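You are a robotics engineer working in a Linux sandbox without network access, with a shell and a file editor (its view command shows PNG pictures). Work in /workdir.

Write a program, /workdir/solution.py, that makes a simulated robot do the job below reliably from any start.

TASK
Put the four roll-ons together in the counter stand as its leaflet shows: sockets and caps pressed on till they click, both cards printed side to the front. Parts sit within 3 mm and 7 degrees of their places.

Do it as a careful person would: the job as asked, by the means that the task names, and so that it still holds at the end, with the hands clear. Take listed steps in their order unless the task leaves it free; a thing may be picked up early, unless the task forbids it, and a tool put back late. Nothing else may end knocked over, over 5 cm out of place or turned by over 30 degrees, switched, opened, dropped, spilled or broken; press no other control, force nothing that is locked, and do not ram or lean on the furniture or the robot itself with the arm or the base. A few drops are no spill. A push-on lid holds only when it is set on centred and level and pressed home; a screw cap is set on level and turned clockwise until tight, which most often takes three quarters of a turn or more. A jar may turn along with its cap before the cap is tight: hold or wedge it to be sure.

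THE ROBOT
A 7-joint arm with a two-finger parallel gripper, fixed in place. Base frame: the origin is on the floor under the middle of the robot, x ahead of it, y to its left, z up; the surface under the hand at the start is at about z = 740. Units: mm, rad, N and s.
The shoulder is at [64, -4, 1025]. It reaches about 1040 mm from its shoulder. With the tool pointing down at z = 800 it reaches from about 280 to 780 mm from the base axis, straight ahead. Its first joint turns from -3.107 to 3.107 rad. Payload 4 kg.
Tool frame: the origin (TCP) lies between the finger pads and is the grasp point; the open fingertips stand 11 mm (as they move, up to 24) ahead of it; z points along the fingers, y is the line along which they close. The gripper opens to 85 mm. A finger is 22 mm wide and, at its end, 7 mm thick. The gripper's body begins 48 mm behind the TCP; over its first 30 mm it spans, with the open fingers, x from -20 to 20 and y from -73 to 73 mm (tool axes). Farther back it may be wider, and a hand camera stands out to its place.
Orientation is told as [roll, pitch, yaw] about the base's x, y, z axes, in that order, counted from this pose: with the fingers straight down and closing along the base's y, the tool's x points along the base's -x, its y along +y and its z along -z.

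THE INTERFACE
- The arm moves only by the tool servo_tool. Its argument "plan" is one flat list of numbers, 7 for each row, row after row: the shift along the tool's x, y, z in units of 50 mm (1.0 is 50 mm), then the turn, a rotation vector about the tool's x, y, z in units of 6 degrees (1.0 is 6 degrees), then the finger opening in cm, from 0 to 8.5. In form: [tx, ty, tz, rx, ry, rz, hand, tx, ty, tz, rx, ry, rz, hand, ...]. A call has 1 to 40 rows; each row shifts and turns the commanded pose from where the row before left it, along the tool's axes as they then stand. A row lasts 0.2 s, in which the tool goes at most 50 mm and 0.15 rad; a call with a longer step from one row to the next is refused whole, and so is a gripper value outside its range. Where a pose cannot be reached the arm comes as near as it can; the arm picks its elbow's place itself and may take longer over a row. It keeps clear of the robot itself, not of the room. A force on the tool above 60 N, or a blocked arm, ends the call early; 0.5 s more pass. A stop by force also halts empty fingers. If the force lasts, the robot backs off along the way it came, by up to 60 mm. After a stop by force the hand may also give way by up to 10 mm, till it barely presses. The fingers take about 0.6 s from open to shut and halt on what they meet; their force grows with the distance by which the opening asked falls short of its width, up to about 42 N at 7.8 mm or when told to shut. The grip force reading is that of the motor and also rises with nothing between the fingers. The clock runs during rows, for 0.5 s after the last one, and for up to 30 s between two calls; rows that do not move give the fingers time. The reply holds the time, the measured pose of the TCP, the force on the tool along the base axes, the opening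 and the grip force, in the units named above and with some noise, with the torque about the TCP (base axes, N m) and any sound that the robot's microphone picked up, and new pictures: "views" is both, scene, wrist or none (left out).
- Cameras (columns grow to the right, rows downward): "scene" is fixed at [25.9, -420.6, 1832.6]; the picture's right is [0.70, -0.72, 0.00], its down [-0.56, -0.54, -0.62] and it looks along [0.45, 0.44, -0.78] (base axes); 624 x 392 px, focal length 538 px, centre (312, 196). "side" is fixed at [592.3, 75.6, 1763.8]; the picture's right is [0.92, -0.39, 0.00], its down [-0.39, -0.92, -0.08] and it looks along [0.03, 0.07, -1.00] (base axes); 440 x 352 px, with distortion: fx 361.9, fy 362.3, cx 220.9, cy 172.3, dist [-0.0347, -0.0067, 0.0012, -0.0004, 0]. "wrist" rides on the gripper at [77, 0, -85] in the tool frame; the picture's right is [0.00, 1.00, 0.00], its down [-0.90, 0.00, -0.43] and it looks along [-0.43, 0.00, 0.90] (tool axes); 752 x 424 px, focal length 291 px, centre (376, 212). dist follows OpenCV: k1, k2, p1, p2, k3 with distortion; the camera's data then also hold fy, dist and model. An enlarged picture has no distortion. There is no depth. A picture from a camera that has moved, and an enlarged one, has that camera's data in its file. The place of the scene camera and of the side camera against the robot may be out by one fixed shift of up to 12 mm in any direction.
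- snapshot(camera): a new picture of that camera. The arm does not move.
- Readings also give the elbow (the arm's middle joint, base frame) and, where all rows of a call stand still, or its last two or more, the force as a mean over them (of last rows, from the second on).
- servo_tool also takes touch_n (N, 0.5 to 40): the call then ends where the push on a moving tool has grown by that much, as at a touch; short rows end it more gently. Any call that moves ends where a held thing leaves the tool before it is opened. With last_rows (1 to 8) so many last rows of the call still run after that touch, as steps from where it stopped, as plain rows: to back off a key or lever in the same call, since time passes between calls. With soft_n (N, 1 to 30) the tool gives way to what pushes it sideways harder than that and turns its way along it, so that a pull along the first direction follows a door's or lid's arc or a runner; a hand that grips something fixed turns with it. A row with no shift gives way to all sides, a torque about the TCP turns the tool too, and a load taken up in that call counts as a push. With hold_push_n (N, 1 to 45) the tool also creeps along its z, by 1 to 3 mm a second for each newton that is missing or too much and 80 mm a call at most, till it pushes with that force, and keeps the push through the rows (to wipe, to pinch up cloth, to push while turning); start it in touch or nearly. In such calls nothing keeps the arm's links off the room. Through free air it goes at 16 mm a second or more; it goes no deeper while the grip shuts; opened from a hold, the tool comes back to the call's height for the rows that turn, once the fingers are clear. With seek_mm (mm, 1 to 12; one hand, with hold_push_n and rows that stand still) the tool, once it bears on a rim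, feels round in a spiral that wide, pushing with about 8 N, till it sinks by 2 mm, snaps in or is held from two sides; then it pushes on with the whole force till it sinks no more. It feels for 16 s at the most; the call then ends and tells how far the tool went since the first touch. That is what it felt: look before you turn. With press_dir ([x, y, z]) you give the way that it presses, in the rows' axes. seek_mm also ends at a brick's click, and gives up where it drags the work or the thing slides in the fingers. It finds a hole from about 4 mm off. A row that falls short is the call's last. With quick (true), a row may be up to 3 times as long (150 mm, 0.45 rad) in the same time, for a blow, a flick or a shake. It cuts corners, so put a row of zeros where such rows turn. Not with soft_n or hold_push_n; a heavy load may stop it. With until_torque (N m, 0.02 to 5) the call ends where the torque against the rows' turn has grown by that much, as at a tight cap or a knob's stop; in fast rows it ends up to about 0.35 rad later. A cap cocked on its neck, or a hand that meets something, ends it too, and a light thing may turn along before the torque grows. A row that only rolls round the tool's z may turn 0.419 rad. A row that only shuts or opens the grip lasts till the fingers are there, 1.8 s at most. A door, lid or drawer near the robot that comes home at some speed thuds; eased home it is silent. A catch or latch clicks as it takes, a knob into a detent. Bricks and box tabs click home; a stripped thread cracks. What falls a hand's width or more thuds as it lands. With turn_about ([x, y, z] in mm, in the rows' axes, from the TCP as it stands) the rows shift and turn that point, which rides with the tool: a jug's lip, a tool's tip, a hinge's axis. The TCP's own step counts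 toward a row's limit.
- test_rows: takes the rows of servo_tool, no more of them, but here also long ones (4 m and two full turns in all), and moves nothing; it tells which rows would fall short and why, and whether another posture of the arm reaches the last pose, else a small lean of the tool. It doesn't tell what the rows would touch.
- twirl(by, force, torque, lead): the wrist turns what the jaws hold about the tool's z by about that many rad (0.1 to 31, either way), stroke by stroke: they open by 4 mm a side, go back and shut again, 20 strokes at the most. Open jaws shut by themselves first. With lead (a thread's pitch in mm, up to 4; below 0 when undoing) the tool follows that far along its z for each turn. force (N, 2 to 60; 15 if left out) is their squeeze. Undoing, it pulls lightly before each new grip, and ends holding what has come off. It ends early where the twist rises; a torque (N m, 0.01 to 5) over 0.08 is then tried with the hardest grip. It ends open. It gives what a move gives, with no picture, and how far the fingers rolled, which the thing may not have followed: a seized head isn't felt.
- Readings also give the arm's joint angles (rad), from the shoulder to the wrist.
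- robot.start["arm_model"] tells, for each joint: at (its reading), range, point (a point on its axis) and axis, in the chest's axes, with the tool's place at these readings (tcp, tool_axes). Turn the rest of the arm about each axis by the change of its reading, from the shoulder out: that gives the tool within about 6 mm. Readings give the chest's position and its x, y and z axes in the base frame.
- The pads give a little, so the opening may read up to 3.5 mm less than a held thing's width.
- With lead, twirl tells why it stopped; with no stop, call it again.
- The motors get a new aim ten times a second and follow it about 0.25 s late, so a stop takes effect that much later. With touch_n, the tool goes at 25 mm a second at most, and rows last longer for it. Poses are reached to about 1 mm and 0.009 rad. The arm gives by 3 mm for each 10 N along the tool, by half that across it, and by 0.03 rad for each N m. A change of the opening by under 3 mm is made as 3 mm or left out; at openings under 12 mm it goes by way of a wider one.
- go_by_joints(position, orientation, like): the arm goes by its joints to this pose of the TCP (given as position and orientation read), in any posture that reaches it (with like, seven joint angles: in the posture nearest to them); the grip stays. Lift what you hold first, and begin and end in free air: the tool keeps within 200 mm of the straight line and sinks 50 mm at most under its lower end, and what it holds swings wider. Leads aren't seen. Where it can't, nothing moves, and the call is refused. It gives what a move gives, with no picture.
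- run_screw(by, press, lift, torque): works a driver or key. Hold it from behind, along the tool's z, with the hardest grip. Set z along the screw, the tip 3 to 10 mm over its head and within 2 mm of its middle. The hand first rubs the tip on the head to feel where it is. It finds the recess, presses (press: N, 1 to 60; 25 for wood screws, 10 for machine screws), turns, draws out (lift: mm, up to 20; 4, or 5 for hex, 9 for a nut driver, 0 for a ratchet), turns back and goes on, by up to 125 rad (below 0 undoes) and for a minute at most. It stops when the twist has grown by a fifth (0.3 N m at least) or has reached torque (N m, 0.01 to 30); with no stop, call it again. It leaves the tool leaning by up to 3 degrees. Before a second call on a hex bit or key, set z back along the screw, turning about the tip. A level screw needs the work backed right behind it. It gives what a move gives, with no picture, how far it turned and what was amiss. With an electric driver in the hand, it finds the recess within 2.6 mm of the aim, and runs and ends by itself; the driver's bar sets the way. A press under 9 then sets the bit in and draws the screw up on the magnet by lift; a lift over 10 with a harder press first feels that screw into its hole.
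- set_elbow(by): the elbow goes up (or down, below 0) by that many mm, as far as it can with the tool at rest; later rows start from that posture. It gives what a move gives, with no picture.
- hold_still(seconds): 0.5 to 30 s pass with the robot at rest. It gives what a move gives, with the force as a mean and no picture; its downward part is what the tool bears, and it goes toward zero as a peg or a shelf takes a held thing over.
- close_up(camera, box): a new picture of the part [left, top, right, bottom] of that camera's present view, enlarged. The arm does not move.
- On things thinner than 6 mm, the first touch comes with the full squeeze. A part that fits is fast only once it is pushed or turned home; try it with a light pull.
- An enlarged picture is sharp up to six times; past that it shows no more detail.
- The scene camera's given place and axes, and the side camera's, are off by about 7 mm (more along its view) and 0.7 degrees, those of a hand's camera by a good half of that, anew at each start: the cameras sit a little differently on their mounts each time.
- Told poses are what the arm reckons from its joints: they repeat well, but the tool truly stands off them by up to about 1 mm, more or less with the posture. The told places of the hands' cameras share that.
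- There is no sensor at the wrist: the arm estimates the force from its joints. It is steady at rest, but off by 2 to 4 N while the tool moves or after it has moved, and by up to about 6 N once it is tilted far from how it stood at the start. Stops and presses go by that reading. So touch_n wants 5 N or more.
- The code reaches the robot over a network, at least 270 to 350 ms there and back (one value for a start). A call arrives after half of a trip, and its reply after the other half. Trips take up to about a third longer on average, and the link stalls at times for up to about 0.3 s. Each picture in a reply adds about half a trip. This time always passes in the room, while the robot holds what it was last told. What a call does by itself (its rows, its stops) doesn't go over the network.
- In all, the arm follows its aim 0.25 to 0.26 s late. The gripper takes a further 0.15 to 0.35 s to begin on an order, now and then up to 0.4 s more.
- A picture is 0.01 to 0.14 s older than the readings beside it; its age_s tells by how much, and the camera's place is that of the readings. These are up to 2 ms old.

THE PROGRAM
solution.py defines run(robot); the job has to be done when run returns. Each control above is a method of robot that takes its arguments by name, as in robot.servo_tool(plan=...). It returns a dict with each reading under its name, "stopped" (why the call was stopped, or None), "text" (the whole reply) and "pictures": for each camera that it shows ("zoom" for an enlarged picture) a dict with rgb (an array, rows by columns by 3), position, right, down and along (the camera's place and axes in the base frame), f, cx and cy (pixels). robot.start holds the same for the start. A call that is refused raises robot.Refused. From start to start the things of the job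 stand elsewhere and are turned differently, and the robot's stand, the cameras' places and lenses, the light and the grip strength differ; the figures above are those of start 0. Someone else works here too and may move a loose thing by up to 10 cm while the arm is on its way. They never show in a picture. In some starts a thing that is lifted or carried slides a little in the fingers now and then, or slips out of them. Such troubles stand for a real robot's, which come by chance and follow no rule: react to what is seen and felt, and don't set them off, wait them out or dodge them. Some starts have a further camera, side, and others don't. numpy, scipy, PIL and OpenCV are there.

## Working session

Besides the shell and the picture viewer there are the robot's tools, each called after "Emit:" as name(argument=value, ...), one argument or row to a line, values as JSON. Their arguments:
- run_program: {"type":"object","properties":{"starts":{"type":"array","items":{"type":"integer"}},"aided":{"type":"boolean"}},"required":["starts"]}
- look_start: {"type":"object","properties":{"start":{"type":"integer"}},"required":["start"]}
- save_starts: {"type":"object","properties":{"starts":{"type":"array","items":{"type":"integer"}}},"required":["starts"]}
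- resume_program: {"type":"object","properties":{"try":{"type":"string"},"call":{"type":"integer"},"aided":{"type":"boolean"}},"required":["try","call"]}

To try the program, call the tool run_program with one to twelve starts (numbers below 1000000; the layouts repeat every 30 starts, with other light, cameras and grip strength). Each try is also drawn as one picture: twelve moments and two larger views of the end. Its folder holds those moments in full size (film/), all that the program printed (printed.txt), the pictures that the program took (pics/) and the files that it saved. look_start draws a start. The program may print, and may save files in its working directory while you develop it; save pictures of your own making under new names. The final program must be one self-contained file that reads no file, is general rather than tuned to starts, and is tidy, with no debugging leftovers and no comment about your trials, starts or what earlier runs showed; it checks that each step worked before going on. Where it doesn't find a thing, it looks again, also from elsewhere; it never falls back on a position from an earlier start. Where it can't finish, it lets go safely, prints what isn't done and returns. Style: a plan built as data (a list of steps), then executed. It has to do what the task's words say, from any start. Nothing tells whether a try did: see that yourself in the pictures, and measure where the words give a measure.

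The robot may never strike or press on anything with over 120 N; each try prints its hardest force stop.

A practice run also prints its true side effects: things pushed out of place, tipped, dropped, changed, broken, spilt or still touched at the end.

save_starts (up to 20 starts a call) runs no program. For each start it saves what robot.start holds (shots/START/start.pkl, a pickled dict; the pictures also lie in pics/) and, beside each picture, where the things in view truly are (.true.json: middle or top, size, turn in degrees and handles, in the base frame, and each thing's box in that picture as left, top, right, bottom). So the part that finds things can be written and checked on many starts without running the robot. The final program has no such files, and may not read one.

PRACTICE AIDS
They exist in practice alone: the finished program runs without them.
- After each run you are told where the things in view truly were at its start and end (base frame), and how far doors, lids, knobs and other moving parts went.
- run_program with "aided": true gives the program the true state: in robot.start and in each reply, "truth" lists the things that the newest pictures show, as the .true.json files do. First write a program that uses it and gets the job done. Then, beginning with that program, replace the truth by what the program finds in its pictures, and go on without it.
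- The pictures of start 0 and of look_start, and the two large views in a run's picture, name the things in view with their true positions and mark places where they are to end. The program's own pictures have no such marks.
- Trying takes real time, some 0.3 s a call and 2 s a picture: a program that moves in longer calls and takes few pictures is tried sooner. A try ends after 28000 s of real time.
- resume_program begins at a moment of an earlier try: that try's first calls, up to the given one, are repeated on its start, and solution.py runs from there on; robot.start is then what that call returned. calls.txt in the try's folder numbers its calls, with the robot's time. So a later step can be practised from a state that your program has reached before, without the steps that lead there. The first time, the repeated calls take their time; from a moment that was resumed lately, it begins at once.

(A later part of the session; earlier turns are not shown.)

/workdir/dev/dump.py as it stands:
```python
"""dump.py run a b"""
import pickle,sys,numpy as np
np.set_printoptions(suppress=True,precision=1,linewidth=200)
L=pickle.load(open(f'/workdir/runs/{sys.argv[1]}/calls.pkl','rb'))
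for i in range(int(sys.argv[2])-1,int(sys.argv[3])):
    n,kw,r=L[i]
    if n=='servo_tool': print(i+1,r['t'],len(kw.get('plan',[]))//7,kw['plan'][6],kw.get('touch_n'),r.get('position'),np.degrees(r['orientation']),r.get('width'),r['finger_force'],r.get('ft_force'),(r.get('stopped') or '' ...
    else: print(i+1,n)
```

```bash
cd /workdir; cat dev/src/10_* dev/src/20_* dev/src/30_* dev/src/40_*
```

```text
import copy
import itertools
from collections import namedtuple
from contextlib import suppress
from functools import cached_property, lru_cache, partial

import cv2
import numpy as np
from scipy import ndimage
from scipy.spatial.transform import Rotation


# ---------------------------------------------------------------- frames (4 x 4, mm and rad)

X, Y, Z = np.eye(3)


def frame(position=(0, 0, 0), turn=(0, 0, 0)):
    """The frame at a position, turned by a rotation vector or matrix."""
    T = np.eye(4)
    turn = np.asarray(turn, float)
    T[:3, :3] = turn if turn.ndim == 2 else cv2.Rodrigues(turn)[0]
    T[:3, 3] = position
    return T


def inverse(T):
    return np.linalg.inv(T)


def apply(T, points):
    return np.asarray(points, float) @ T[:3, :3].T + T[:3, 3]


def shifted(T, by):
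    return frame(by) @ T


def raised(T, by):
    return shifted(T, by * Z)


def turn_of(T):
    return Rotation.from_matrix(T[:3, :3]).as_rotvec()


def heading(T):
    return np.arctan2(T[1, 0], T[0, 0])


def tilt_of(T):
    return np.arccos(np.clip(T[2, 2], -1, 1))


def wrap(angle):
    return (angle + np.pi) % (2 * np.pi) - np.pi


def length(v):
    return np.sqrt(np.sum(np.square(v), axis=-1))


def unit(v):
    return v / np.maximum(length(v), 1e-9)[..., None]


def direction(angle):
    return np.stack([np.cos(angle), np.sin(angle), np.zeros_like(angle)], axis=-1)


def degrees(last, step):
    return np.radians(np.arange(-last, last + 1, step))


def along(position, axis):
    """The frame at a position that has this z axis and a level y axis."""
    return frame(position, np.arctan2(axis[1], axis[0]) * Z) @ frame(turn=np.arccos(np.clip(axis[2], -1, 1)) * Y)


# ---------------------------------------------------------------- solids and their edges
# An edge sample is a row: point, tangent, the way across the edge, and the hue that falls
# off in that way (all zeros where any change of colour will do).

PLAIN = np.zeros(3)
GREEN = np.array([-1.0, 1.0, 0.0])
RED = np.array([1.0, -1.0, 0.0])
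WHITE = np.array([-0.5, 0.0, 0.7])
YELLOW = np.array([0.25, 0.25, -0.5])
BRIGHT = np.array([0.2, 0.2, 0.2])


def samples(points, tangent, across, hue):
    return np.hstack([np.broadcast_to(a, points.shape) for a in (points, tangent, across, hue)])


def segment(a, b, across, hue=PLAIN, step=4.0):
    a, b = np.asarray(a, float), np.asarray(b, float)
    n = max(2, int(length(b - a) / step))
    points = a + (b - a) * ((np.arange(n) + 0.5) / n)[:, None]
    return samples(points, unit(b - a), across, hue)


def ring(centre, radius, hue=PLAIN, across=None, step=2.0):
    out = direction(np.linspace(0, 2 * np.pi, max(12, int(2 * np.pi * radius / step)), False))
    return samples(np.asarray(centre) + radius * out, np.cross(Z, out),
                   out if across is None else across, hue)


def carried(edges, T):
    turned = (edges[:, :9].reshape(-1, 3, 3) @ T[:3, :3].T).reshape(-1, 9)
    return np.hstack([turned[:, :3] + T[:3, 3], turned[:, 3:], edges[:, 9:]])


def clip_rays(start, way, low, high):
    """The stretch of start + t * way, 0 < t < 1, that lies between the bounds."""
    way = np.where(np.abs(way) < 1e-9, 1e-9, way)
    a, b = (low - start) / way, (high - start) / way
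    return np.maximum(np.minimum(a, b).max(1), 0), np.minimum(np.maximum(a, b).min(1), 1)


class Box:
    def __init__(self, xs, ys, zs):
        self.low, self.high = np.sort(np.array([xs, ys, zs], float), axis=1).T

    def distance(self, points):
        q = np.maximum(self.low - points, points - self.high)
        return length(np.maximum(q, 0)) + np.minimum(q.max(-1), 0)

    def hides(self, points, eye, margin):
        enter, leave = clip_rays(points, eye - points, self.low - margin, self.high + margin)
        return enter < leave

    def surface(self, step):
        axes = [np.linspace(a, b, 1 + int(np.ceil((b - a) / step)))
                for a, b in zip(self.low, self.high)]
        grid = np.stack(np.meshgrid(*axes), -1).reshape(-1, 3)
        return grid[self.distance(grid) > -1e-6]

    def edges(self, eye, hue, creases=False, step=4.0):
        """The outline as seen from the eye, and with creases the edges inside it."""
        found, bounds = [], {-1: self.low, 1: self.high}
        for (i, j), si, sj in itertools.product(((0, 1), (1, 2), (2, 0)), (-1, 1), (-1, 1)):
            facing = sum(int(s * (eye[k] - bounds[s][k]) > 0) for k, s in ((i, si), (j, sj)))
            if facing == 1 or (facing == 2 and creases):
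                ends, across = np.array([self.low, self.high]), np.zeros(3)
                ends[:, i], ends[:, j], across[i], across[j] = bounds[si][i], bounds[sj][j], si, sj
                found.append(segment(*ends, across, hue if facing == 1 else PLAIN, step))
        return np.vstack(found)


class Round:
    """A convex solid turned about z from a profile of (radius, height), foot first."""

    def __init__(self, profile, at=(0, 0, 0)):
        self.profile, self.at = np.array(profile, float), np.array(at, float)
        self.radius, self.low, self.high = self.profile[:, 0].max(), profile[0][1], profile[-1][1]

    def distance(self, points):
        p = points - self.at
        q = np.stack([length(p[..., :2]) - self.radius,
                      np.maximum(self.low - p[..., 2], p[..., 2] - self.high)], -1)
        return length(np.maximum(q, 0)) + np.minimum(q.max(-1), 0)

    def hides(self, points, eye, margin):
        start, way = points - self.at, eye - points
        enter, leave = clip_rays(start[:, 2:], way[:, 2:], self.low - margin, self.high + margin)
        t = -np.sum(start[:, :2] * way[:, :2], 1) / np.maximum(np.sum(way[:, :2] ** 2, 1), 1e-9)
        nearest = start + np.clip(t, enter, leave)[:, None] * way
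        return (enter < leave) & (length(nearest[:, :2]) < self.radius + margin)

    def surface(self, step):
        return np.vstack([ring(self.at + z * Z, self.radius, step=step)[:, :3] for z in
                          np.linspace(self.low, self.high, 2 + int((self.high - self.low) / step))])

    def edges(self, eye, hue, ends=(True, True), step=2.0):
        """The outline as seen from the eye; ends tells whether foot and top count."""
        eye, found = eye - self.at, []
        rise = unit(np.diff(self.profile, axis=0))
        normals = np.vstack([[0, -1], rise[:, ::-1] * [1, -1], [0, 1]])
        for k, (r, z) in enumerate(self.profile):
            if (k == 0 and not ends[0]) or (k == len(rise) and not ends[1]):
                continue
            rim = ring(z * Z, r, hue, step=step)
            below, above = (n[0] * rim[:, 6:9] + n[1] * Z for n in normals[k:k + 2])
            rim[:, 6:9] = below + above
            sight = eye - rim[:, :3]
            found.append(rim[np.sum(below * sight, 1) * np.sum(above * sight, 1) < 0])
        for (r0, z0), (r1, z1), (nr, nz) in zip(self.profile, self.profile[1:], normals[1:]):
            cosine = (nr * r0 + nz * (z0 - eye[2])) / max(nr * length(eye[:2]), 1e-9)
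            if abs(cosine) < 1:
                for out in direction(np.arctan2(eye[1], eye[0]) + np.arccos(cosine) * np.array([-1, 1])):
                    found.append(segment(r0 * out + z0 * Z, r1 * out + z1 * Z, nr * out + nz * Z, hue, step))
        found = np.vstack(found + [np.zeros((0, 12))])
        found[:, :3] += self.at
        return found


def near_side(rim, eye):
    """The samples of a ring round the z axis that lie on the wall facing the eye."""
    return rim[np.sum(unit(rim[:, :3] * [1, 1, 0]) * unit(eye - rim[:, :3]), 1) > 0.2]
# ---------------------------------------------------------------- the parts

class Shape:
    """A part's form in its own frame: the origin under its middle, z up.

    It is searched for by its paint, which fills its outline (half length, half width) at a level;
    its coat is the paint round its middle.
    """
    solids = screens = ()
    turned = flat = False
    coat = 'white'

    @cached_property
    def surface(self):
        return np.vstack([solid.surface(10) for solid in self.solids])


class Stand(Shape):
    """x runs along the row of wells and y to the back."""
    name, paint, level, outline, count = 'stand', 'wood', 16, (128, 56), 1
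    deck, height = 16.0, 32.0
    screens = (Box((-127.2, 127.2), (-55.5, 55.5), (3, deck)), Box((-128, 128), (34, 56), (deck, 32)),
               Box((-45, 45), (-56, -36), (deck, 26)))
    pegs = tuple(Round([(4, 16), (4, 25), (2, 28)], (x, 0, 0)) for x in (-114, 114))
    solids = screens + pegs

    def edges(self, eye):
        found = [self.screens[0].edges(eye, RED)] + [p.edges(eye, PLAIN, (False, False)) for p in self.pegs]
        for block, half in zip(self.screens[1:], (90.5, 30.75)):
            top, y = block.high[2], (block.low[1] + block.high[1]) / 2
            edges = block.edges(eye, PLAIN, True)
            found.append(edges[edges[:, 2] > top - 0.01])
            found += [segment((s * half, y - 1.5, top - 1.2), (s * half, y + 1.5, top - 1.2), s * X, -BRIGHT, 0.5)
                      for s in (-1, 1)]
        return np.vstack(found)


class Deck(Stand):
    """The stand's bare outline against the table, which no other edge can be taken for."""

    def edges(self, eye):
        return np.vstack([block.edges(eye, RED) for block in self.screens])


class Plate(Shape):
    name, paint, level, outline, count = 'plate', 'green', 10, (126, 27), 1
    wells, height, coat = (-81, -27, 27, 81), 16.0, paint
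    solids = screens = (Box((-125.6, 125.6), (-26.7, 26.7), (2, height)),)

    def edges(self, eye):
        holes = [(x, 19.15) for x in self.wells] + [(-114, 4.3), (114, 4.3)]
        return np.vstack([self.solids[0].edges(eye, GREEN)] + [ring((x, 0, self.height), r, -GREEN) for x, r in holes])


class Bottle(Shape):
    name, paint, level, outline, count = 'bottle', 'dark', 56, (15, 15), 4
    turned, height, radius = True, 64.0, 18.6
    foot, label = Round([(17.4, 0), (radius, 2), (radius, 18.8)]), Round([(radius, 18.8), (radius, 46.8)])
    shoulder = Round([(radius, 46.8), (radius, 50), (15, 53)])
    collar, neck = Round([(15, 53), (15, 57)]), Round([(15, 57), (15, 63.6)])
    solids = (Round([(radius, 0), (radius, 51)]), Round([(15, 51), (15, height)]))

    def edges(self, eye):
        found = [near_side(ring(z * Z, self.radius, hue, way * Z, 1.5), eye)
                 for z, hue, way in ((18.8, GREEN, -1), (22.8, BRIGHT, -1), (42.8, BRIGHT, 1), (46.8, GREEN, 1))]
        shoulder, neck = self.shoulder.edges(eye, -BRIGHT, (False, False), 1.5), self.neck.edges(eye, -BRIGHT, (False, True), 1.5)
        found += [self.label.edges(eye, PLAIN, (False, False)), shoulder[~self.solids[1].hides(shoulder[:, :3], eye, 0.3)],
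                  neck[~self.solids[0].hides(neck[:, :3], 2 * neck[:, :3] - eye, -0.7)]]
        if eye[2] > self.height:
            found.append(ring(63.9 * Z, 13.5, -BRIGHT))
        if eye[2] < self.height + 0.7 * length(eye[:2]):
            found += [self.foot.edges(eye, PLAIN, (True, False)), self.collar.edges(eye, PLAIN, (False, False), 1)]
        return np.vstack(found)


class Socket(Shape):
    name, paint, level, outline, count = 'socket', 'white', 13, (14, 14), 4
    turned, height, radius = True, 20.0, 15.35
    cup = Round([(13.6, 5.6), (radius, 8), (radius, 18.2), (14.42, height)])
    solids = (cup, Round([(13, 0), (13, 6)]))

    def edges(self, eye):
        rim = ring(self.height * Z, 14.42, BRIGHT, step=1.5)
        if eye[2] > self.height:
            return np.vstack([self.cup.edges(eye, WHITE, (False, False), 1.5), rim, ring(self.height * Z, 13.32, -BRIGHT, step=1.5)])
        return np.vstack([self.cup.edges(eye, PLAIN, (False, True), 1.5), ring(0 * Z, 12.2, step=1.5),
                          near_side(ring(8 * Z, self.radius, step=1.5), eye)])


class Ball(Shape):
    name, paint, level, outline, count = 'ball', 'white', 14, (12, 12), 4
    turned, height, radius = True, 25.0, 12.5
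    solids = (Round([(radius, 0), (radius, height)]),)

    def edges(self, eye):
        middle = self.radius * Z
        away, w = length(eye - middle), unit(eye - middle)
        u = unit(np.cross(w, X + 0.1 * Y))
        outline = ring(self.radius ** 2 / away * Z, self.radius * np.sqrt(1 - (self.radius / away) ** 2), WHITE, step=1.0)
        return carried(outline, frame(middle, np.array([u, np.cross(w, u), w]).T))


class Cap(Shape):
    name, paint, level, outline, count = 'cap', 'orange', 20, (18, 18), 4
    turned, height, radius, coat = True, 39.5, 18.2, paint
    solids = (Round([(radius, 0.6), (radius, 35.3), (17.33, height)]),)

    def edges(self, eye):
        top, mouth = near_side(ring(self.height * Z, 17.33, step=1.5), eye), ring(0.6 * Z, 16.3, -BRIGHT, step=1.5)
        return np.vstack([self.solids[0].edges(eye, RED, step=1.5), top if eye[2] > 0 else mouth])


class Card(Shape):
    """Upright, x along its foot and the print facing -y."""
    count, flat = 1, True

    def __init__(self, name, paint, hue, half, height):
        self.name, self.paint, self.hue, self.half, self.height = name, paint, hue, half, height
        self.level, self.outline = 19 + height / 2, (half, 3)
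        self.solids = (Box((-half, half), (-1.4, 1.4), (0, height)),)

    def edges(self, eye):
        """The outline; the short edges across the card count more, as they alone place it when seen edge on."""
        edges = self.solids[0].edges(eye, self.hue, True, self.half / 30)
        return np.repeat(edges, np.where(edges[:, 4] != 0, 3, edges[:, 9:].any(1)), axis=0)


class Racked(Shape):
    """A card whose foot is hidden in the card rack."""
    screens = (Box((-300, 300), (-10, 10), (-8, 23)),)

    def __init__(self, card):
        self.edges = card.edges


class Pads(Shape):
    """The pads of the open fingers, in the tool's frame."""
    lines = (((11, 49.3, -23), (11, 49.3, 4), Y, PLAIN), ((11, 44.2, -23), (11, 44.2, 4), Y, -BRIGHT),
             ((-11, 42.7, -23), (-11, 42.7, 2), -Y, -BRIGHT), ((-4, 42.7, 11), (4, 42.7, 11), -Y, -BRIGHT),
             ((9, 45, 10.35), (9, 49, 10.35), Z, PLAIN), ((11, 45, -26.5), (11, 49, -26.5), Z, -BRIGHT))

    def edges(self, eye):
        return np.vstack([segment(a * flip, b * flip, across * flip, hue, 0.8)
                          for flip in np.array([(1, 1, 1), (1, -1, 1)]) for a, b, across, hue in self.lines])


STAND, PLATE, BOTTLE, SOCKET, BALL, CAP = Stand(), Plate(), Bottle(), Socket(), Ball(), Cap()
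HEADER, TICKET = Card('header card', 'green', GREEN, 90, 125), Card('ticket', 'yellow', YELLOW, 30, 40)


# ---------------------------------------------------------------- the hand

def knuckle(opening):
    """Where a finger's link meets the finger, as the tool's y and z."""
    return np.array([opening / 2 + 7.5, np.sqrt(57.5 ** 2 - (opening / 2 - 5.7) ** 2) - 77.5])


def fingertip(opening):
    return knuckle(opening)[1] + 44.5


def finger_solids(opening):
    """The fingers and their links as (solid, pose) pairs in the tool's frame."""
    gap, joint, tip = opening / 2, knuckle(opening), fingertip(opening)
    swing = 0.8 * (1 - opening / 85)
    crank = np.array([30.6, -83.5]) + 31.7 * direction(swing - 0.12)[:2]
    heel = joint + (18, -6.5)
    found = []
    for side in (np.eye(4), frame(turn=np.pi * Z)):
        for solid in (Box((-11, 11), (gap, gap + 7.5), (tip - 38, tip)),
                      Box((-8, 8), (gap + 7.5, gap + 14), (tip - 38, tip - 10))):
            found.append((solid, side))
        for a, b, half in (((13.2, -77.5), joint, 19), (joint, heel, 14), (heel, crank, 14), ((30.6, -83.5), crank, 14)):
            way = np.subtract(b, a)
            found.append((Box((-half, half), (-4, length(way) + 4), (-6.5, 6.5)),
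                          side @ frame((0, *a), np.arctan2(way[1], way[0]) * X)))
    return found + [(Box((-15, 15), (-26, 26), (-102, -52)), np.eye(4))]


# The gripper's body, the wrist, the camera with its stalk, and the housings on both sides.
HAND_BODY = np.vstack([solid.surface(13) for solid in (
    Round([(39, -255), (39, -102)]), Round([(66, -350), (66, -255)]), Box((62, 101), (-18, 18), (-119, -80)),
    Box((36, 62), (-8, 8), (-128, -100)), Box((34, 79), (-47, 47), (-167, -136)), Box((-55, -30), (-19, 19), (-124, -82)))])


@lru_cache(None)
def hand_points(opening):
    """Points all over the hand, in the tool's frame."""
    return np.vstack([apply(pose, solid.surface(13)) for solid, pose in finger_solids(opening)] + [HAND_BODY])
# ---------------------------------------------------------------- pictures

CAMERA_IN_TOOL = frame((76.9, 0, -84.1), np.array([[0, 1, 0], [-0.9027, 0, -0.4303], [-0.4303, 0, 0.9027]]).T)


class Camera:
    """What is learnt about a camera: how it truly sits, and how the table looks to it."""

    def __init__(self):
        self.mount = np.eye(4)
        self.table_colour = np.array([180.0, 150.0, 105.0])


def table_colour(rgb):
    """The commonest light tan in a picture."""
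    pixels = rgb[::3, ::3].reshape(-1, 3).astype(float)
    pixels = pixels[pixels.min(1) > 40]
    tints = np.log(pixels[:, [0, 2]] / pixels[:, 1:2])
    tint = np.array([0.19, -0.35])
    for width in (0.2, 0.12, 0.08, 0.05, 0.05):
        near = length((tints - tint) * [1.5, 1]) < width
        tint = np.median(tints[near], axis=0) if near.any() else tint
    return np.median(pixels[near], axis=0)


def sort_colours(colours):
    """A mask for each paint that occurs on the table."""
    light = colours.mean(2) + 0.02
    red = (colours[..., 0] - colours[..., 1]) / light
    blue = (colours[..., 2] - colours[..., :2].mean(2)) / light
    table = (np.abs(red) < 0.1) & (np.abs(blue) < 0.14) & (light > 0.3)
    light = light / (np.median(light[table]) if table.mean() > 0.05 else 1)
    warm = (red > 0.17) & (red > -0.4 * blue)
    orange = warm & (light > 0.35) & (light + red - blue > 1.45)
    return {'table': table,
            'white': (blue > 0.17) & (np.abs(red + 0.1) < 0.1) & (light > 0.6),
            'orange': orange,
            'wood': warm & (light > 0.15) & ~orange,
            'green': (red < -0.3) & (blue < 0.5) & (light > 0.15),
            'yellow': (blue < -0.5) & (red > -0.15) & ~warm & (light > 0.35),
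            'dark': (light < 0.36) & (red > -0.25)}


class View:
    """One picture, with colours scaled so that the table is grey."""

    def __init__(self, picture, camera, opening=None):
        axes = np.array([picture['right'], picture['down'], picture['along']]).T
        self.told = frame(picture['position'], Rotation.from_matrix(axes).as_matrix())
        self.camera, self.rgb, self.f = camera, picture['rgb'], picture['f']
        self.centre = np.array([picture['cx'], picture['cy']]) - 0.5
        self.size = np.array(self.rgb.shape[1::-1])
        self.tool = self.told @ inverse(CAMERA_IN_TOOL)
        self.hand = [] if opening is None else [(s, self.tool @ T) for s, T in finger_solids(opening)]

    @property
    def pose(self):
        return self.told @ self.camera.mount

    @cached_property
    def colours(self):
        return cv2.GaussianBlur((self.rgb / self.camera.table_colour).astype(np.float32), (0, 0), 0.6)

    @cached_property
    def free(self):
        """1 where the fingers do not block the view."""
        mask = np.ones(self.rgb.shape[:2], np.float32)
        for solid, pose in self.hand:
            corners = self.project(apply(pose, solid.surface(100)))
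            cv2.fillConvexPoly(mask, cv2.convexHull(np.clip(corners, -1e4, 1e4).astype(np.int32)), 0)
        return cv2.erode(mask, np.ones((9, 9)))

    @cached_property
    def paints(self):
        return {name: mask * self.free for name, mask in sort_colours(self.colours).items()}

    def without(self, solids):
        """The same picture with these (solid, pose) pairs blanked out like the fingers."""
        other = copy.copy(self)
        other.hand = self.hand + solids
        for derived in ('free', 'paints'):
            vars(other).pop(derived, None)
        return other

    def pixels(self, local):
        return self.centre + self.f * local[..., :2] / np.maximum(local[..., 2:], 1e-3)

    def project(self, points):
        return self.pixels(apply(inverse(self.pose), points))

    def shows(self, pixels, border=0):
        return np.all((pixels >= border) & (pixels <= self.size - 1 - border), axis=-1)

    def rays(self, pixels):
        flat = (pixels - self.centre) / self.f
        return np.concatenate([flat, np.ones(flat.shape[:-1] + (1,))], -1) @ self.pose[:3, :3].T

    def on_level(self, pixels, z):
        rays, eye = self.rays(pixels), self.pose[:3, 3]
        return eye + rays * ((z - eye[2]) / np.minimum(rays[..., 2], -1e-3))[..., None]


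def read(image, pixels, outside=0):
    at = np.clip(pixels, -1e4, 1e4).astype(np.float32)
    return cv2.remap(image, at[..., 0], at[..., 1], cv2.INTER_LINEAR, borderValue=outside)


def hidden(points, eye, solids, margin):
    """Which points lie behind one of the (solid, pose) pairs."""
    out = np.zeros(len(points), bool)
    for solid, pose in solids:
        back = inverse(pose)
        out |= solid.hides(apply(back, points), apply(back, eye), margin)
    return out


# ---------------------------------------------------------------- fitting shapes to edges

Sighting = namedtuple('Sighting', 'view camera shape pose blockers')
Match = namedtuple('Match', 'points normals targets scale weight')


def match_edges(sighting, reach):
    """Looks across each visible model edge, up to reach mm, for its edge in the picture."""
    view, camera, shape, pose, blockers = sighting
    eye = apply(inverse(pose), camera[:3, 3])
    edges = shape.edges(eye)
    lifted = edges[:, :3] + 4 * unit(eye - edges[:, :3])
    seen = ~hidden(lifted, eye, [(s, np.eye(4)) for s in shape.screens], -0.3)
    seen &= ~hidden(apply(pose, lifted), camera[:3, 3], blockers, 0.6)
    local = inverse(camera) @ pose
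    seen &= view.shows(view.pixels(apply(local, edges[:, :3])), 4)
    points, tangent, across, hue = np.split(edges[seen], 4, axis=1)
    if not len(points):
        return Match(points, np.zeros((0, 2)), np.zeros((0, 2)), np.zeros(0), np.zeros(0))
    at, ahead, beside = (view.pixels(apply(local, points + 0.2 * d)) for d in (0, tangent, across))
    along = unit(ahead - at)
    normals = along[:, ::-1] * [1, -1]
    normals *= np.where(np.sum(normals * (beside - at), 1) < 0, -1, 1)[:, None]
    scale = view.f / apply(local, points)[:, 2]
    span = max(reach * np.median(scale), 2.0)
    step = max(0.5, span / 16)
    offsets = step * np.arange(-int(span / step) - 4, int(span / step) + 5)
    lines = at[:, None] + offsets[:, None] * normals[:, None]
    colours = view.colours
    profile = sum(read(colours, lines + k * along[:, None]) for k in (-1.5, 0, 1.5)) / 3
    fall = -4 * ndimage.gaussian_filter1d(profile, 1.3, axis=1, order=1)
    strength = np.where(hue.any(1)[:, None], np.sum(fall * hue[:, None], 2), 0.4 * length(fall))
    strength /= np.sqrt(np.maximum(profile.mean((1, 2)), 0.2))[:, None]
    left, mid, right = strength[:, 2:-4], strength[:, 3:-3], strength[:, 4:-2]
    peak = (mid >= left) & (mid > right) & (mid > 0.025) & view.shows(lines[:, 3:-3], 2)
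    best = np.argmax(peak * np.sqrt(np.abs(mid)) / (1 + (offsets[3:-3] / span) ** 2), axis=1)
    left, mid, right, peak = (a[np.arange(len(best)), best] for a in (left, mid, right, peak))
    offset = offsets[3:-3][best] + step * 0.5 * (right - left) / np.maximum(2 * mid - left - right, 1e-6)
    return Match(points, normals, at + (peak * offset)[:, None] * normals, scale, peak * np.clip(mid / 0.1, 0, 1))


def misses(sighting, match):
    """How far, in mm, the model's edges are from those found in the picture."""
    at = sighting.view.pixels(apply(inverse(sighting.camera) @ sighting.pose, match.points))
    return np.sum((at - match.targets) * match.normals, 1) / match.scale


def align(sightings, spread, reaches, start=0):
    """Finds the numbers x, each about as large as its spread, with which sightings(x) fit.

    Returns x and, for each sighting, how many edge samples fit and how many were in view.
    """
    spread = np.asarray(spread, float)
    x, free = start + np.zeros(len(spread)), np.flatnonzero(spread)
    for reach in reaches:
        matches = [match_edges(s, reach) for s in sightings(x)]
        weight = np.concatenate([m.weight for m in matches])
        noise = np.maximum(reach / 4, 0.3 / np.concatenate([m.scale for m in matches]))

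        def errors(x):
            return np.concatenate([misses(s, m) for s, m in zip(sightings(x), matches)]) / noise

        now = errors(x)
        slope = np.array([errors(x + 0.01 * spread * (np.arange(len(x)) == k)) - now for k in free]).T / 0.01
        move = np.zeros(len(free))
        for _ in range(8):
            trust = 0.25 * weight / (1 + (now + slope @ move) ** 2)
            move = -np.linalg.solve((slope.T * trust) @ slope + np.eye(len(free)),
                                    (slope.T * trust) @ now + x[free] / spread[free])
        x[free] += move * spread[free]
    counts = [(np.sum((m.weight > 0) & (np.abs(misses(s, m)) < np.maximum(reach / 2, 0.8 / m.scale))), len(m.weight))
              for s, m in zip(sightings(x), matches)]
    return x, np.array(counts)


Fit = namedtuple('Fit', 'pose share seen')
SLIDE_AND_TURN = (10, 10, 0, 0, 0, 0.2)


def fit(shape, pose, views, spread, reaches=(5, 3, 1.5, 0.8), blockers=(), about=None):
    """Moves a shape until its edges fit the views, along and about its own axes or the given ones."""
    about = pose if about is None else about
    rest = inverse(about) @ pose

    def sightings(x):
        moved = about @ frame(x[:3], x[3:]) @ rest
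        return [Sighting(v, v.pose, shape, moved, v.hand + list(blockers)) for v in views]

    x, counts = align(sightings, spread, reaches)
    good, seen = counts.sum(0)
    return Fit(sightings(x)[0].pose, good / max(seen, 1), seen)


def best_of(fits):
    return max(fits, key=lambda f: f.share)
def calibrate(camera, place, views):
    """Finds how the hand camera sits, from the finger pads and the stand seen from all round.

    Returns the fit of the stand, whose place is given roughly and either way round.
    """
    def sightings(x, shape=None, stand=None):
        mount = camera.mount @ frame(x[:3], x[3:6])
        found = [Sighting(v, v.told @ mount, Pads(), v.tool, []) for v in views[:3]]
        return found + [Sighting(v, v.told @ frame(sway) @ mount, shape, stand @ frame(x[6:9], x[9] * Z), v.hand)
                        for v, sway in zip(views, x[10:].reshape(-1, 3))]

    x, _ = align(sightings, [4] * 3 + [0.004] * 3, (8, 5, 3, 2, 1, 0.5))
    camera.mount = camera.mount @ frame(x[:3], x[3:6])
    spread, results = [2] * 3 + [0.01] * 3 + [8, 8, 2, 0.1] + [0.4] * 3 * len(views), []
    for stand in (place, place @ frame(turn=np.pi * Z)):
        x, _ = align(lambda x: sightings(x, Deck(), stand), spread, (16, 12, 8, 5, 3))
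        x, counts = align(lambda x: sightings(x, STAND, stand), spread, (3, 2, 1.5, 1, 0.6), x)
        good, seen = counts[3:].sum(0)
        results.append((Fit(stand @ frame(x[6:9], x[9] * Z), good / max(seen, 1), seen), frame(x[:3], x[3:6])))
        note('calibrate', round(good / seen, 2), seen)
    found, correction = max(results, key=lambda r: r[0].share)
    camera.mount = camera.mount @ correction
    return found
```

```bash
cd /workdir; python3 dev/digest.py 035 | tr -d "'" | cut -c1-1500 | head -60; cat dev/slip.py; cat dev/dbg.py
```

```text
035_start10 real 1433 cpu 257 press {26: 4, 20: 3} gaps {} tops {}
    49:plate SLIPPED plate [607.7 20.6 816.8] 8 10; 49:plate TROUBLE injected slip; 86:plate#1 seated 0.03; 97:plate#1 found 0.54; 135:bottle3 SLIPPED bottle [384.4 182.4 841.4] 5 20; 135:bottle3 TROUBLE injected slip; 200:bottle1 SLIPPED bottle [614.5 -60.5 840.3] 23 24; 200:bottle1 TROUBLE injected slip; 205:bottle1#1 {heard: thud}; 238:bottle1#1 seated 0.08; 250:bottle1#1 found 0.0; 366:socket1 SLIPPED socket [641.6 184.4 896.4] 5 21; 366:socket1 TROUBLE injected slip; 510:ball4 {heard: thud}; 510:ball4 SLIPPED ball [622.4 99.7 885.2] 8 12; 510:ball4 TROUBLE injected slip; 582:cap2 {heard: thud}; 582:cap2 SLIPPED cap [ 359. -155.3 890.3] 4 21; 582:cap2 TROUBLE injected slip
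035_start14 real 1846 cpu 376 press {26: 4, 20: 2} gaps {ball4: [11.4, 19.3, 8.7]} tops {}
    65:bottle2 SLIPPED bottle [515.7 312.6 838.5] 3 19; 65:bottle2 TROUBLE injected slip; 147:bottle1 SLIPPED bottle [637.4 -18.9 840.2] 21 26; 147:bottle1 TROUBLE injected slip; 203:bottle4 choose 79.3; 317:socket1 {heard: thud}; 317:socket1 SLIPPED socket [510.5 203.5 896. ] 7 23; 317:socket1 TROUBLE injected slip; 388:socket4 SLIPPED socket [708.9 286. 835.3] 2 12; 388:socket4 TROUBLE injected slip; 426:socket4#1 choose 55.4; 453:socket4#1 found 0.02; 460:socket4#1 found 0.0; 462:socket4#1 TROUBLE the socket is not where it was; 567:ball1 SLIPPED ball [ 563.5 -218.7 882.6] 5 21; 567:ball1 TROUBLE injected slip; 682:cap3 {heard: thud}; 682:cap3 SLIPPED cap [ 627.9 -135.7 914.6] 6 23; 682:cap3 TROUBLE injected slip; 751:cap1 SLIPPED cap [732. -85.8 845.4] 2 13; 751:cap1 TROUBLE injected slip; 814:cap4 choose 40.7
035_start17 real 1732 cpu 377 press {26: 4} gaps {} tops {}
    84:bottle3 SLIPPED bottle [667. 153.2 841.9] 13 23; 84:bottle3 TROUBLE injected slip; 218:socket3 SLIPPED socket [600.8 123.9 872.1] 15 17; 218:socket3 TROUBLE injected slip; 256:socket3#1 seated 0.26; 287:socket3#1 found 0.01; 294:socket3#1 found 0.0; 296:socket3#1 TROUBLE the socket is not where it was; 386:socket4 {heard: thud}; 386:socket4 SLIPPED socket [679.6 200.2 898.4] 8 19; 386:socket4 TROUBLE injected slip; 473:ball3 {heard: thud}; 473:ball3 SLIPPED ball [670.9 -68.7 885.2] 8 21; 473:ball3 TROUBLE injected slip; 545:ball1 {heard: thud}; 545:ball1 SLIPPED ball [628.9 213.1 885.8] 9 14; 545:ball1 TROUBLE injected slip; 607:ball4 TROUBLE no such part can be reached; 636:ball4#1 TROUBLE no such part can be reached; 666:ball4#2 TROUBLE no such part can be reached; 697:ball4#3 TROUBLE no such part can be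 reached; 699:ball4#4 {out of reach, approached as far as the arm can: row 1 (row 1: joint 4 at its end (1 is at the shoulder); s; 729:ball4#4 TROUBLE no such part can be reached; 759:ball4#5 TROUBLE no such part can be reached
035_start2 real 1833 cpu 365 press {26: 4, 20: 4} gaps {} tops {}
    86:bottle3 SLIPPED bottle [557.6 202.5 840.9] 5 15; 86:bottle3 TROUBLE injected slip; 159:bottle1 SLIPPED bottle [683.4 87.4 871.3] 9 21; 159:bottle1 TROUBLE injected slip; 350:socket4 TROUBLE no such part can be reached; 400:socket4#1 SLIPPED socket [486.3 147.2 854.3] 2 13; 400:socket4#1 TROUBLE injected slip; 439:socket4#2 choose 49.8; 498:ball2 {heard: thud}; 498:ball2 SLIPPED ball [ 455.4 -236.1 883.4] 6 23; 498:ball2 TROUBLE injected slip; 596:ball4 SLIPPED ball [ 741.5 -173.6 833.2] 5 25; 596:ball4 TROUBLE injected slip; 635:ball4#1 choose 72.0; 709:cap3 {heard: thud}; 709:cap3 SLIPPED cap [ 717.5 -206.2 889.2] 5 27; 709:cap3 TROUBLE injected slip; 802:cap4 {heard: thud}; 802:cap4 SLIPPED cap [ 573.5 -245.3 917.1] 7 28; 802:cap4 TROUBLE injected slip
035_start21 real 2102 cpu 756 press {} gaps {} tops {}
    65:bottle2 SLIPPED bottle [608.6 145.1 838.8] 13 16; 65:bottle2 TROUBLE injected slip; 102:bottle2#1 seated 0.1; 142:bottle2#1 seated 0.13; 149:bottle2#1 seated 0.1; 156:bottle2#1 seated 0.15; 236:bottle4 TROUBLE no such part can be reached; 272:bottle4#1 seated 0.15; 317:bottle4#1 TROUBLE no such part can be reached; 353:bottle4#2 seated 0.15; 398:bottle4#2 TROUBLE no such part can be reached; 436:bottle4#3 seated 0.16; 479:bottle4#3 TROUBLE no such part can be reached; 516:bottle4#4 seated 0.19; 559:bottle4#4 TROUBLE no such part can be reached; 598:bottle4#5 seated 0.17; 641:bottle4#5 TROUBLE no such part can be reached
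035_start26 real 1726 cpu 330 press {26: 4, 20: 4} gaps {} tops {}
    29:lookinground travel 41.4; 82:bottle3 SLIPPED bottle [453.1 185.9 841. ] 5 17; 82:bottle3 TROUBLE injected slip; 148:bottle1 SLIPPED bottle [701.7 10.9 842.4] 8 18; 148:bottle1 TROUBLE injected slip; 248:socket2 TROUBLE the socket is not in the fingers; 363:socket4 SLIPPED socket [517.9 288.6 872.7] 3 15; 363:socket4 TROUBLE injected slip; 401:socket4#1 choose 46.9; 405:socket4#1 found 0.53; 489:ball1 SLIPPED ball [ 751.1 -142.9 825.7] 2 14; 489:ball1 TROUBLE injected slip; 575:cap2 {heard: thud}; 575:cap2 SLIPPED cap [502. -29. 890.4] 7 17; 575:cap2 TROUBLE injected slip; 667:cap1 {heard: thud}; 667:cap1 SLIPPED cap [636.7 -32.3 891. ] 11 15; 667:cap1 TROUBLE injected slip; 704:cap1#1 seated 0.32
035_start5 real 1964 cpu 452 press {26: 4, 20: 4} gaps {} tops {}
    91:bottle1 found 0.02; 98:bottle1 found 0.01; 101:bottle1 TROUBLE the bottle is not where it was; 149:bottle1#1 SLIPPED bottle [ 648.3 -100. 866.5] 7 13; 149:bottle1#1 TROUBLE injected slip; 188:bottle1#2 seated 0.06; 294:socket2 {stopped: stopped in row 4: the held thing left the tool; the commanded pose is now the measured one}; 305:socket3 {heard: thud}; 305:socket3 SLIPPED socket [554. 102.5 870.3] 8 17; 305:socket3 TROUBLE injected slip; 366:socket3#1 {stopped: stopped in row 4: the held thing left the tool; the commanded pose is now the measured one}; 439:ball3 {heard: thud}; 439:ball3 SLIPPED ball [613.4 1.1 926.1] 23 26; 439:ball3 TROUBLE injected slip; 518:ball4 choose 107.5; 519:ball4 travel 69.8; 522:ball4 found 0.0; 530:ball4 travel 44.0; 536:ball4 {the forearm leant on something, up to 70 N: , stopped: stopped in row 25: the arm was blocked (forearm; 536:ball4 TROUBLE the hand did not get where it was sent (stopped in row 25: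 the arm was blocked (forearm on something outside); the commanded pose is now the measured one); 537:ball4#1 {the forearm leant on something, up to 38 N: }; 538:ball4#1 {the forearm leant on something, up to 25 N: }; 539:ball4#1 {the forearm leant on something, up to 91 N: , stopped: stopped in row 6: the arm was blocked (forearm ; 539:ball4#1 TROUBLE the hand did not get where it was sent (stopped in row 6: the arm was blocked (forearm on something outside); the commanded pose is now the measured one); 542:ball4#2 {the forearm leant on 
035_start7 real 1740 cpu 332 press {26: 4, 20: 4} gaps {} tops {}
    44:plate found 0.04; 51:plate found 0.03; 53:plate TROUBLE the plate is not where it was; 104:plate#1 SLIPPED plate [493. 64.9 816.4] 4 12; 104:plate#1 TROUBLE injected slip; 168:bottle2 SLIPPED bottle [460.6 72.2 838.8] 6 16; 168:bottle2 TROUBLE injected slip; 233:bottle3 SLIPPED bottle [542.3 77.5 840.6] 8 14; 233:bottle3 TROUBLE injected slip; 271:bottle3#1 seated 0.09; 386:socket3 {heard: thud}; 386:socket3 SLIPPED socket [594.2 178.1 871.3] 8 16; 386:socket3 TROUBLE injected slip; 506:ball2 SLIPPED ball [364.5 45.3 883.3] 3 18; 506:ball2 TROUBLE injected slip; 608:ball4 SLIPPED ball [599.1 129.7 910.9] 25 28; 608:ball4 TROUBLE injected slip; 647:ball4#1 light 0.81; 682:cap2 SLIPPED cap [573.6 -44.7 888.9] 13 19; 682:cap2 TROUBLE injected slip
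# dev only: lets parts go in mid-carry
SLIP_KINDS=(PLATE,BOTTLE,SOCKET,BALL,CAP); SLIP_SEED=0; SKIP_CARDS=True
_rng=[None]; _todo=set(); _mount=Job.mount; _insert=Job.insert; _move=Arm.move; _armed=[None]
def _mount2(self,step,attempt):
    if _rng[0] is None:
        _rng[0]=np.random.default_rng(SLIP_SEED+int(abs(self.arm.robot.start['position'][0])*10))
        for k in SLIP_KINDS:
            names=[s.name for s in make_plan() if s.shape is k]
            if k is not PLATE or _rng[0].random()<0.6: _todo.update(str(n) for n in _rng[0].choice(names,2))
        note('SLIPS',_todo)
    if SKIP_CARDS and step.shape.flat: return
    _mount(self,step,attempt)
def _insert2(self,step,turn):
    if step.name in _todo: _todo.discard(step.name); _armed[0]=self
    _insert(self,step,turn)
def _move2(self,*goals,step=40,**kw):
    job,_armed[0]=_armed[0],None
    if job is None: return _move(self,*goals,step=step,**kw)
    poses=between(self.aim,goals,step,self.roll); k=int(_rng[0].uniform(0.15,1.1)*len(poses)) if _rng[0].random()<0.35 else int(_rng[0].integers(2,10))
    self.send(poses[:max(k-3,1)],0); self.opening=job.grip.width+(20 if job.held.shape is PLATE else 9)
    self.send(poses[max(k-3,1):k+1],5); note('SLIPPED',job.held.shape.name,self.pose[:3,3],k,len(poses))
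    raise Trouble('injected slip')
Job.mount,Job.insert,Arm.move=_mount2,_insert2,_move2
# development harness
import pickle, os, time, traceback
np.set_printoptions(suppress=True, precision=1, linewidth=250)
_LOG=open('notes.txt','w'); _R=[None]
def note(*a): print('%4d'%(_R[0].n if _R[0] else 0),*a,file=_LOG,flush=True)
class Tap:
    def __init__(s, robot): s.r=robot; s.start=robot.start; s.Refused=robot.Refused; s.log=[]; s.n=0; s.truth=[]
    def __getattr__(s, name):
        def call(**kw):
            r=getattr(s.r,name)(**kw); s.n+=1
            s.log.append((name,kw,{k:v for k,v in r.items() if k not in('pictures',)}))
            if 'truth' in r: s.truth=r['truth']
            odd={k:v for k,v in r.items() if 'stopped' not in k and k not in("joints allow a turn about the tool's z of",'mean force','text','t','position','orientation','ft_force','moment','width','finger_force','joint angles','elbow','chest position','chest axes','pictures','arm_model','truth')}
            if r.get('stopped') and 'changed by as much' not in r['stopped']: odd['stopped']=r['stopped']
            for k in('hardest press of base, trunk or arm so far','stops so far'): odd.pop(k,0)
            if odd and odd!={'heard':'snap'} and name in('servo_tool','hold_still','go_by_joints'): note('   !!',r['t'],r['position'],r['width'],odd)
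            return r
        return call
_persist=persist
def _dump(job,tag):
    b=job.bench; T=lambda t:(t.shape.name,t.pose)
    d={k:v for k,v in vars(b).items() if k not in('loose','built','room')}
    pickle.dump((d,[T(t) for t in b.loose],{k:T(t) for k,t in b.built.items()},vars(job.arm.camera),job.arm.aim),open(f'state_{_R[0].n}_{tag}.pk','wb'))
def persist(robot,name,action):
    job=getattr(action,'func',action).__self__
    def act(attempt):
        try: action(attempt)
        except Exception: _dump(job,'trouble'); raise
    return _persist(robot,name,act)
_run=run
def run(robot):
    tap=_R[0]=Tap(robot); t0=time.time()
    try: _run(tap)
    except Exception as e:
        note(traceback.format_exc()); print('EXC',repr(e))
    finally:
        note('end, real',round(time.time()-t0),'cpu',round(time.process_time())); pickle.dump(tap.log,open('calls.pkl','wb'))
```

```bash
cd /workdir; grep -n "====\|TROUBLE" runs/035_start5/notes.txt | tail -32; cat runs/035_start5/printed.txt | tail -20
```

```text
134: 270 ==== socket 2 0
148: 295 ==== socket 3 0
156: 305 TROUBLE injected slip
157: 305 ==== socket 3 1
184: 367 ==== socket 1 0
198: 390 ==== socket 4 0
212: 413 ==== ball 2 0
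223: 429 ==== ball 3 0
231: 439 TROUBLE injected slip
232: 439 ==== ball 3 1
256: 493 ==== ball 1 0
272: 518 ==== ball 4 0
284: 536 TROUBLE the hand did not get where it was sent (stopped in row 25: the arm was blocked (forearm on something outside); the commanded pose is now the measured one)
285: 536 ==== ball 4 1
290: 539 TROUBLE the hand did not get where it was sent (stopped in row 6: the arm was blocked (forearm on something outside); the commanded pose is now the measured one)
291: 539 ==== ball 4 2
294: 542 TROUBLE the hand did not get where it was sent (stopped in row 10: the arm was blocked (forearm on something outside); the commanded pose is now the measured one)
295: 542 ==== ball 4 3
298: 545 TROUBLE the hand did not get where it was sent (stopped in row 12: the arm was blocked (forearm on something outside); the commanded pose is now the measured one)
299: 545 ==== ball 4 4
326: 608 ==== cap 2 0
339: 630 ==== cap 3 0
347: 641 TROUBLE injected slip
348: 641 ==== cap 3 1
379: 710 ==== cap 1 0
392: 733 ==== cap 4 0
411: 764 TROUBLE injected slip
412: 764 ==== cap 4 1
451: 852 ==== header card 0
452: 852 ==== ticket 0
453: 852 ==== header card 0
454: 852 ==== withdrawing 0
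bottle 1: the bottle is not where it was
bottle 1: injected slip
socket 3: injected slip
ball 3: injected slip
ball 4: the hand did not get where it was sent (stopped in row 25: the arm was blocked (forearm on something outside); the commanded pose is now the measured one)
ball 4: the hand did not get where it was sent (stopped in row 6: the arm was blocked (forearm on something outside); the commanded pose is now the measured one)
ball 4: the hand did not get where it was sent (stopped in row 10: the arm was blocked (forearm on something outside); the commanded pose is now the measured one)
ball 4: the hand did not get where it was sent (stopped in row 12: the arm was blocked (forearm on something outside); the commanded pose is now the measured one)
cap 3: injected slip
cap 4: injected slip
All steps are done.
```

```bash
cd /workdir; sed -n 256,325p runs/035_start5/notes.txt | cut -c1-260; python3 dev/dump.py 035_start5 518 546 | cut -c1-250
```

```text
 493 ==== ball 1 0
 493 choose 14.3 [ 789.3 -264.3  740.3] [-330.    17.3   10. ] 25 0
 494 travel 5.2 3 [ 785.1 -266.8  805.2] [-330.    17.3   10. ]
 497 found 1.0 35 [-0.2 -0.6  0.2]
 498 travel 1.4 4 [ 749.5 -249.9  877. ] [-199.9   19.4   -7. ]
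 500 travel 0.0 5 [705.3 -74.3 871.3] [-199.9   28.6  -10.4]
 502 travel 0.0 5 [ 654.2 -215.4  871.3] [-199.9   28.6  -10.4]
 504 found 1.0 223 [-0.1 -0.1 -0.2]
 505 travel 6.3 4 [ 785.1 -266.8  805.2] [-330.    17.3   10. ]
 510 grip 0.46 68 [-0.2  0.5 -1.7] [-0.   0.1  0. ] [46]
 510 travel 0.9 3 [ 611.1 -112.8  884.4] [-299.9   10.1   17.7]
 512 stand 0.95 194 [0.5 0.2]
 513 grip 0.64 67 [-0.4  0.5 -1.1] [-0.  0.  0.] [64]
 515 gap 7.0 [ 0.7 -0.3]
 518 seated 0.61 171 [ 0.3 -0.8  0.7] [ 0.  0. -0.]
 518 ball light 1 1.25
 518 ==== ball 4 0
 518 choose 107.5 [ 689.4 -288.3  764.9] [-330.   26.   15.] 25 0
 519 travel 69.8 5 [ 680.3 -293.6  823.2] [-330.   26.   15.]
 522 found 0.0 0 [0. 0. 0.]
 523 travel 32.8 5 [ 713.4 -134.3  876.6] [-204.6   18.8   -8.6]
 525 travel 0.0 5 [ 560.5 -229.3  970.6] [-204.6   28.6  -13.1]
 527 travel 0.0 5 [534.3 -52.2 968.9] [-204.6   34.3  -15.7]
 529 found 0.94 214 [-0.2 -0.   0.1]
 530 travel 44.0 2 [ 680.3 -293.6  823.2] [-330.   26.   15.]
 535 grip 0.42 62 [ 0.4  0.1 -1.8] [-0.   0.2  0. ] [42]
 535 travel 31.0 5 [499.9  17.6 794. ] [-270.     0.2  -59.9]
 536    !! 1321.5 [507.4, -4.0, 852.6] 24.0 {'the forearm leant on something, up to 70 N': '', 'stopped': 'stopped in row 25: the arm was blocked (forearm on something outside); the commanded pose is now the measured one'}
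 536 TROUBLE the hand did not get where it was sent (stopped in row 25: the arm was blocked (forearm on something outside); the commanded pose is now the measured one)
 536 ==== ball 4 1
 537    !! 1322.6 [507.7, -4.0, 852.5] 24.0 {'the forearm leant on something, up to 38 N': ''}
 538    !! 1324.8 [501.7, -2.4, 896.4] 24.0 {'the forearm leant on something, up to 25 N': ''}
 538 travel 0.0 5 [499.9  17.6 794. ] [-270.     0.2  -59.9]
 539    !! 1329.5 [507.7, 20.4, 903.2] 24.0 {'the forearm leant on something, up to 91 N': '', 'stopped': 'stopped in row 6: the arm was blocked (forearm on something outside); the commanded pose is now the measured one'}
 539 TROUBLE the hand did not get where it was sent (stopped in row 6: the arm was blocked (forearm on something outside); the commanded pose is now the measured one)
 539 ==== ball 4 2
 541 travel 0.0 5 [499.9  17.6 794. ] [-270.     0.2  -59.9]
 542    !! 1336.9 [503.2, 21.4, 861.3] 24.0 {'the forearm leant on something, up to 98 N': '', 'stopped': 'stopped in row 10: the arm was blocked (forearm on something outside); the commanded pose is now the measured one'}
 542 TROUBLE the hand did not get where it was sent (stopped in row 10: the arm was blocked (forearm on something outside); the commanded pose is now the measured one)
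 542 ==== ball 4 3
 544 travel 0.0 5 [499.9  17.6 794. ] [-270.     0.2  -59.9]
 545    !! 1344.9 [505.3, 21.7, 797.1] 24.0 {'the forearm leant on something, up to 80 N': '', 'stopped': 'stopped in row 12: the arm was blocked (forearm on something outside); the commanded pose is now the measured one'}
 545 TROUBLE the hand did not get where it was sent (stopped in row 12: the arm was blocked (forearm on something outside); the commanded pose is now the measured one)
 545 ==== ball 4 4
 547 travel 0.0 5 [499.9  17.6 794. ] [-270.     0.2  -59.9]
 550 grip 0.56 62 [ 0.2  0.1 -1.2] [-0.   0.1  0. ] [56]
 553 travel 0.0 5 [ 550.   40. 1060.] [-180.    20.6   -0. ]
 583 follow 0.93 3125 [-0.5 -0.1]
 583    unsure cap [ 661.5 -302.7  760. ] 0.09 965 [-2.4 -4.4  0. ]
 583 stock 5 [390.4 992.9 770.3] [('ca', 475, -295), ('ca', 546, -315), ('ca', 762, -284), ('he', 693, 270), ('ti', 561, 291)]
 583    stray ball 0.96 [500.   -8.  754.3]
 583    stray ball 0.36 [ 664.  -548.   780.3]
 583    stray ball 0.35 [776.  108.  780.3]
 583    stray ball 0.3 [236.  236.  800.3]
 583    stray ball 0.3 [ 260.  -188.   825.3]
 584 travel 0.0 5 [ 454.9 -157.2  878.5] [-181.    20.6   -0.4]
 586 travel 0.0 5 [460.4 142.7 878.5] [-181.    20.6   -0.4]
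 589 travel 0.0 5 [512.   -8.2 901.2] [-181.    -0.7    0. ]
 591        0.96 234 2.6 [499.4  -5.3 752.5] [-0.0, -0.0, -1.0]
 591        0.96 234 2.6 [499.4  -5.3 752.5] [0.0, 0.0, 1.0]
 591 choose 0.0 [499.4  -5.3 740.3] [-300.    0.    0.] 25 0
 592 travel 0.0 5 [499.4  -5.3 802.9] [-300.    0.    0.]
 596 found 1.0 156 [ 0.  -0.3  0.6]
 600 grip 0.57 68 [-0.2  0.2  0.3] [-0. -0. -0.] [57]
 600 travel 0.0 5 [613.   51.3 882.8] [-300.    -0.1   -0.3]
 602 stand 1.0 142 [0.2 0.1]
 603 grip 0.68 68 [-0.2  0.1  0.3] [-0. -0. -0.] [68]
 605 gap 7.4 [0.3 0.4]
 608 seated 0.74 181 [0.3 0.3 0.7] [ 0.  0. -0.]
 608 ball light 1 1.22
518 close_up
519 1207.1 1 4.1 None [610.5, -113.5, 889.7] [  0.1 -20.3  60. ] 41.5 0.0 [0.9, 0.4, -0.8]  
520 1227.4 13 4.1 15 [680.2, -293.5, 822.9] [ -0.1 -29.9  30.2] 41.5 0.1 [1.5, 1.5, -0.6]  
521 snapshot
522 close_up
523 1230.5 1 8.5 None [680.2, -293.6, 823.1] [ -0.1 -29.9  30.2] 85.2 0.1 [1.5, 1.6, -0.5]  
524 1245.8 28 8.5 None [713.4, -134.1, 876.1] [  0.   20.7 155.3] 85.2 0.0 [-0.5, -0.9, -0.3]  
525 close_up
526 1249.7 12 8.5 None [560.5, -228.8, 970.3] [  0.2  31.6 155.5] 85.2 0.0 [1.5, -0.3, -1.3]  
527 close_up
528 1253.6 10 8.5 None [534.9, -52.1, 968.1] [ -0.3  37.6 155.3] 85.2 0.0 [1.5, -0.7, -0.5]  
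529 close_up
530 1255.8 1 4.1 None [534.9, -52.1, 968.2] [ -0.4  37.6 155.3] 41.5 0.0 [1.6, -0.6, -0.8]  
531 1298.2 26 4.1 15 [679.9, -293.1, 822.9] [ -0.1 -30.   29.8] 41.5 0.1 [2.5, -0.1, -0.5]  
532 1301.7 13 4.1 8 [679.2, -293.4, 773.5] [ -0.1 -30.   29.8] 41.5 0.1 [0.8, -0.1, -2.1]  
533 1303.1 1 0.0 None [679.4, -293.8, 774.6] [ -0.1 -30.1  29.9] 24.0 27.5 [0.2, 0.1, 0.8]  
534 1305.4 7 0.0 None [680.0, -293.4, 823.2] [  0.  -30.   30.2] 24.0 27.9 [-0.2, -0.4, -0.9]  
535 close_up
536 1321.5 30 0.0 None [507.4, -4.0, 852.6] [-12.   50.8  77.8] 24.0 27.9 [3.3, -2.5, 1.1] stopped in row 25: the arm was blocked ( 
537 1322.6 1 0.0 None [507.7, -4.0, 852.5] [-11.9  50.6  77.8] 24.0 28.0 [0.3, -1.4, -0.7]  
538 1324.8 7 0.0 None [501.7, -2.4, 896.4] [-11.9  50.7  77.9] 24.0 27.5 [0.5, -1.8, -0.1]  
539 1329.5 12 0.0 None [507.7, 20.4, 903.2] [-4.2 56.5 85.8] 24.0 27.6 [1.2, -0.7, 0.8] stopped in row 6: the arm was blocked (f 
540 1330.6 1 0.0 None [507.8, 20.5, 903.3] [-4.2 56.5 85.7] 24.0 27.9 [1.3, -1.2, 0.5]  
541 1332.8 7 0.0 None [505.6, 20.9, 947.8] [-4.2 56.5 85.7] 24.0 28.1 [-0.1, -0.8, -0.1]  
542 1336.9 14 0.0 None [503.2, 21.4, 861.3] [-1.  58.6 89.2] 24.0 27.6 [2.0, -0.8, 0.0] stopped in row 10: the arm was blocked ( 
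543 1338.0 1 0.0 None [503.0, 21.3, 861.3] [-1.  58.6 89.2] 24.0 27.8 [1.9, -0.9, 0.3]  
544 1340.2 7 0.0 None [502.9, 21.6, 906.2] [-1.  58.6 89.2] 24.0 27.7 [0.4, -1.3, 0.0]  
545 1344.9 12 0.0 None [505.3, 21.7, 797.1] [-2.2 58.6 88.3] 24.0 28.0 [1.0, -0.5, -0.3] stopped in row 12: the arm was blocked ( 
546 1346.0 1 0.0 None [505.2, 21.6, 797.0] [-2.2 58.7 88.2] 24.0 28.2 [0.5, -1.0, 0.7]  
```

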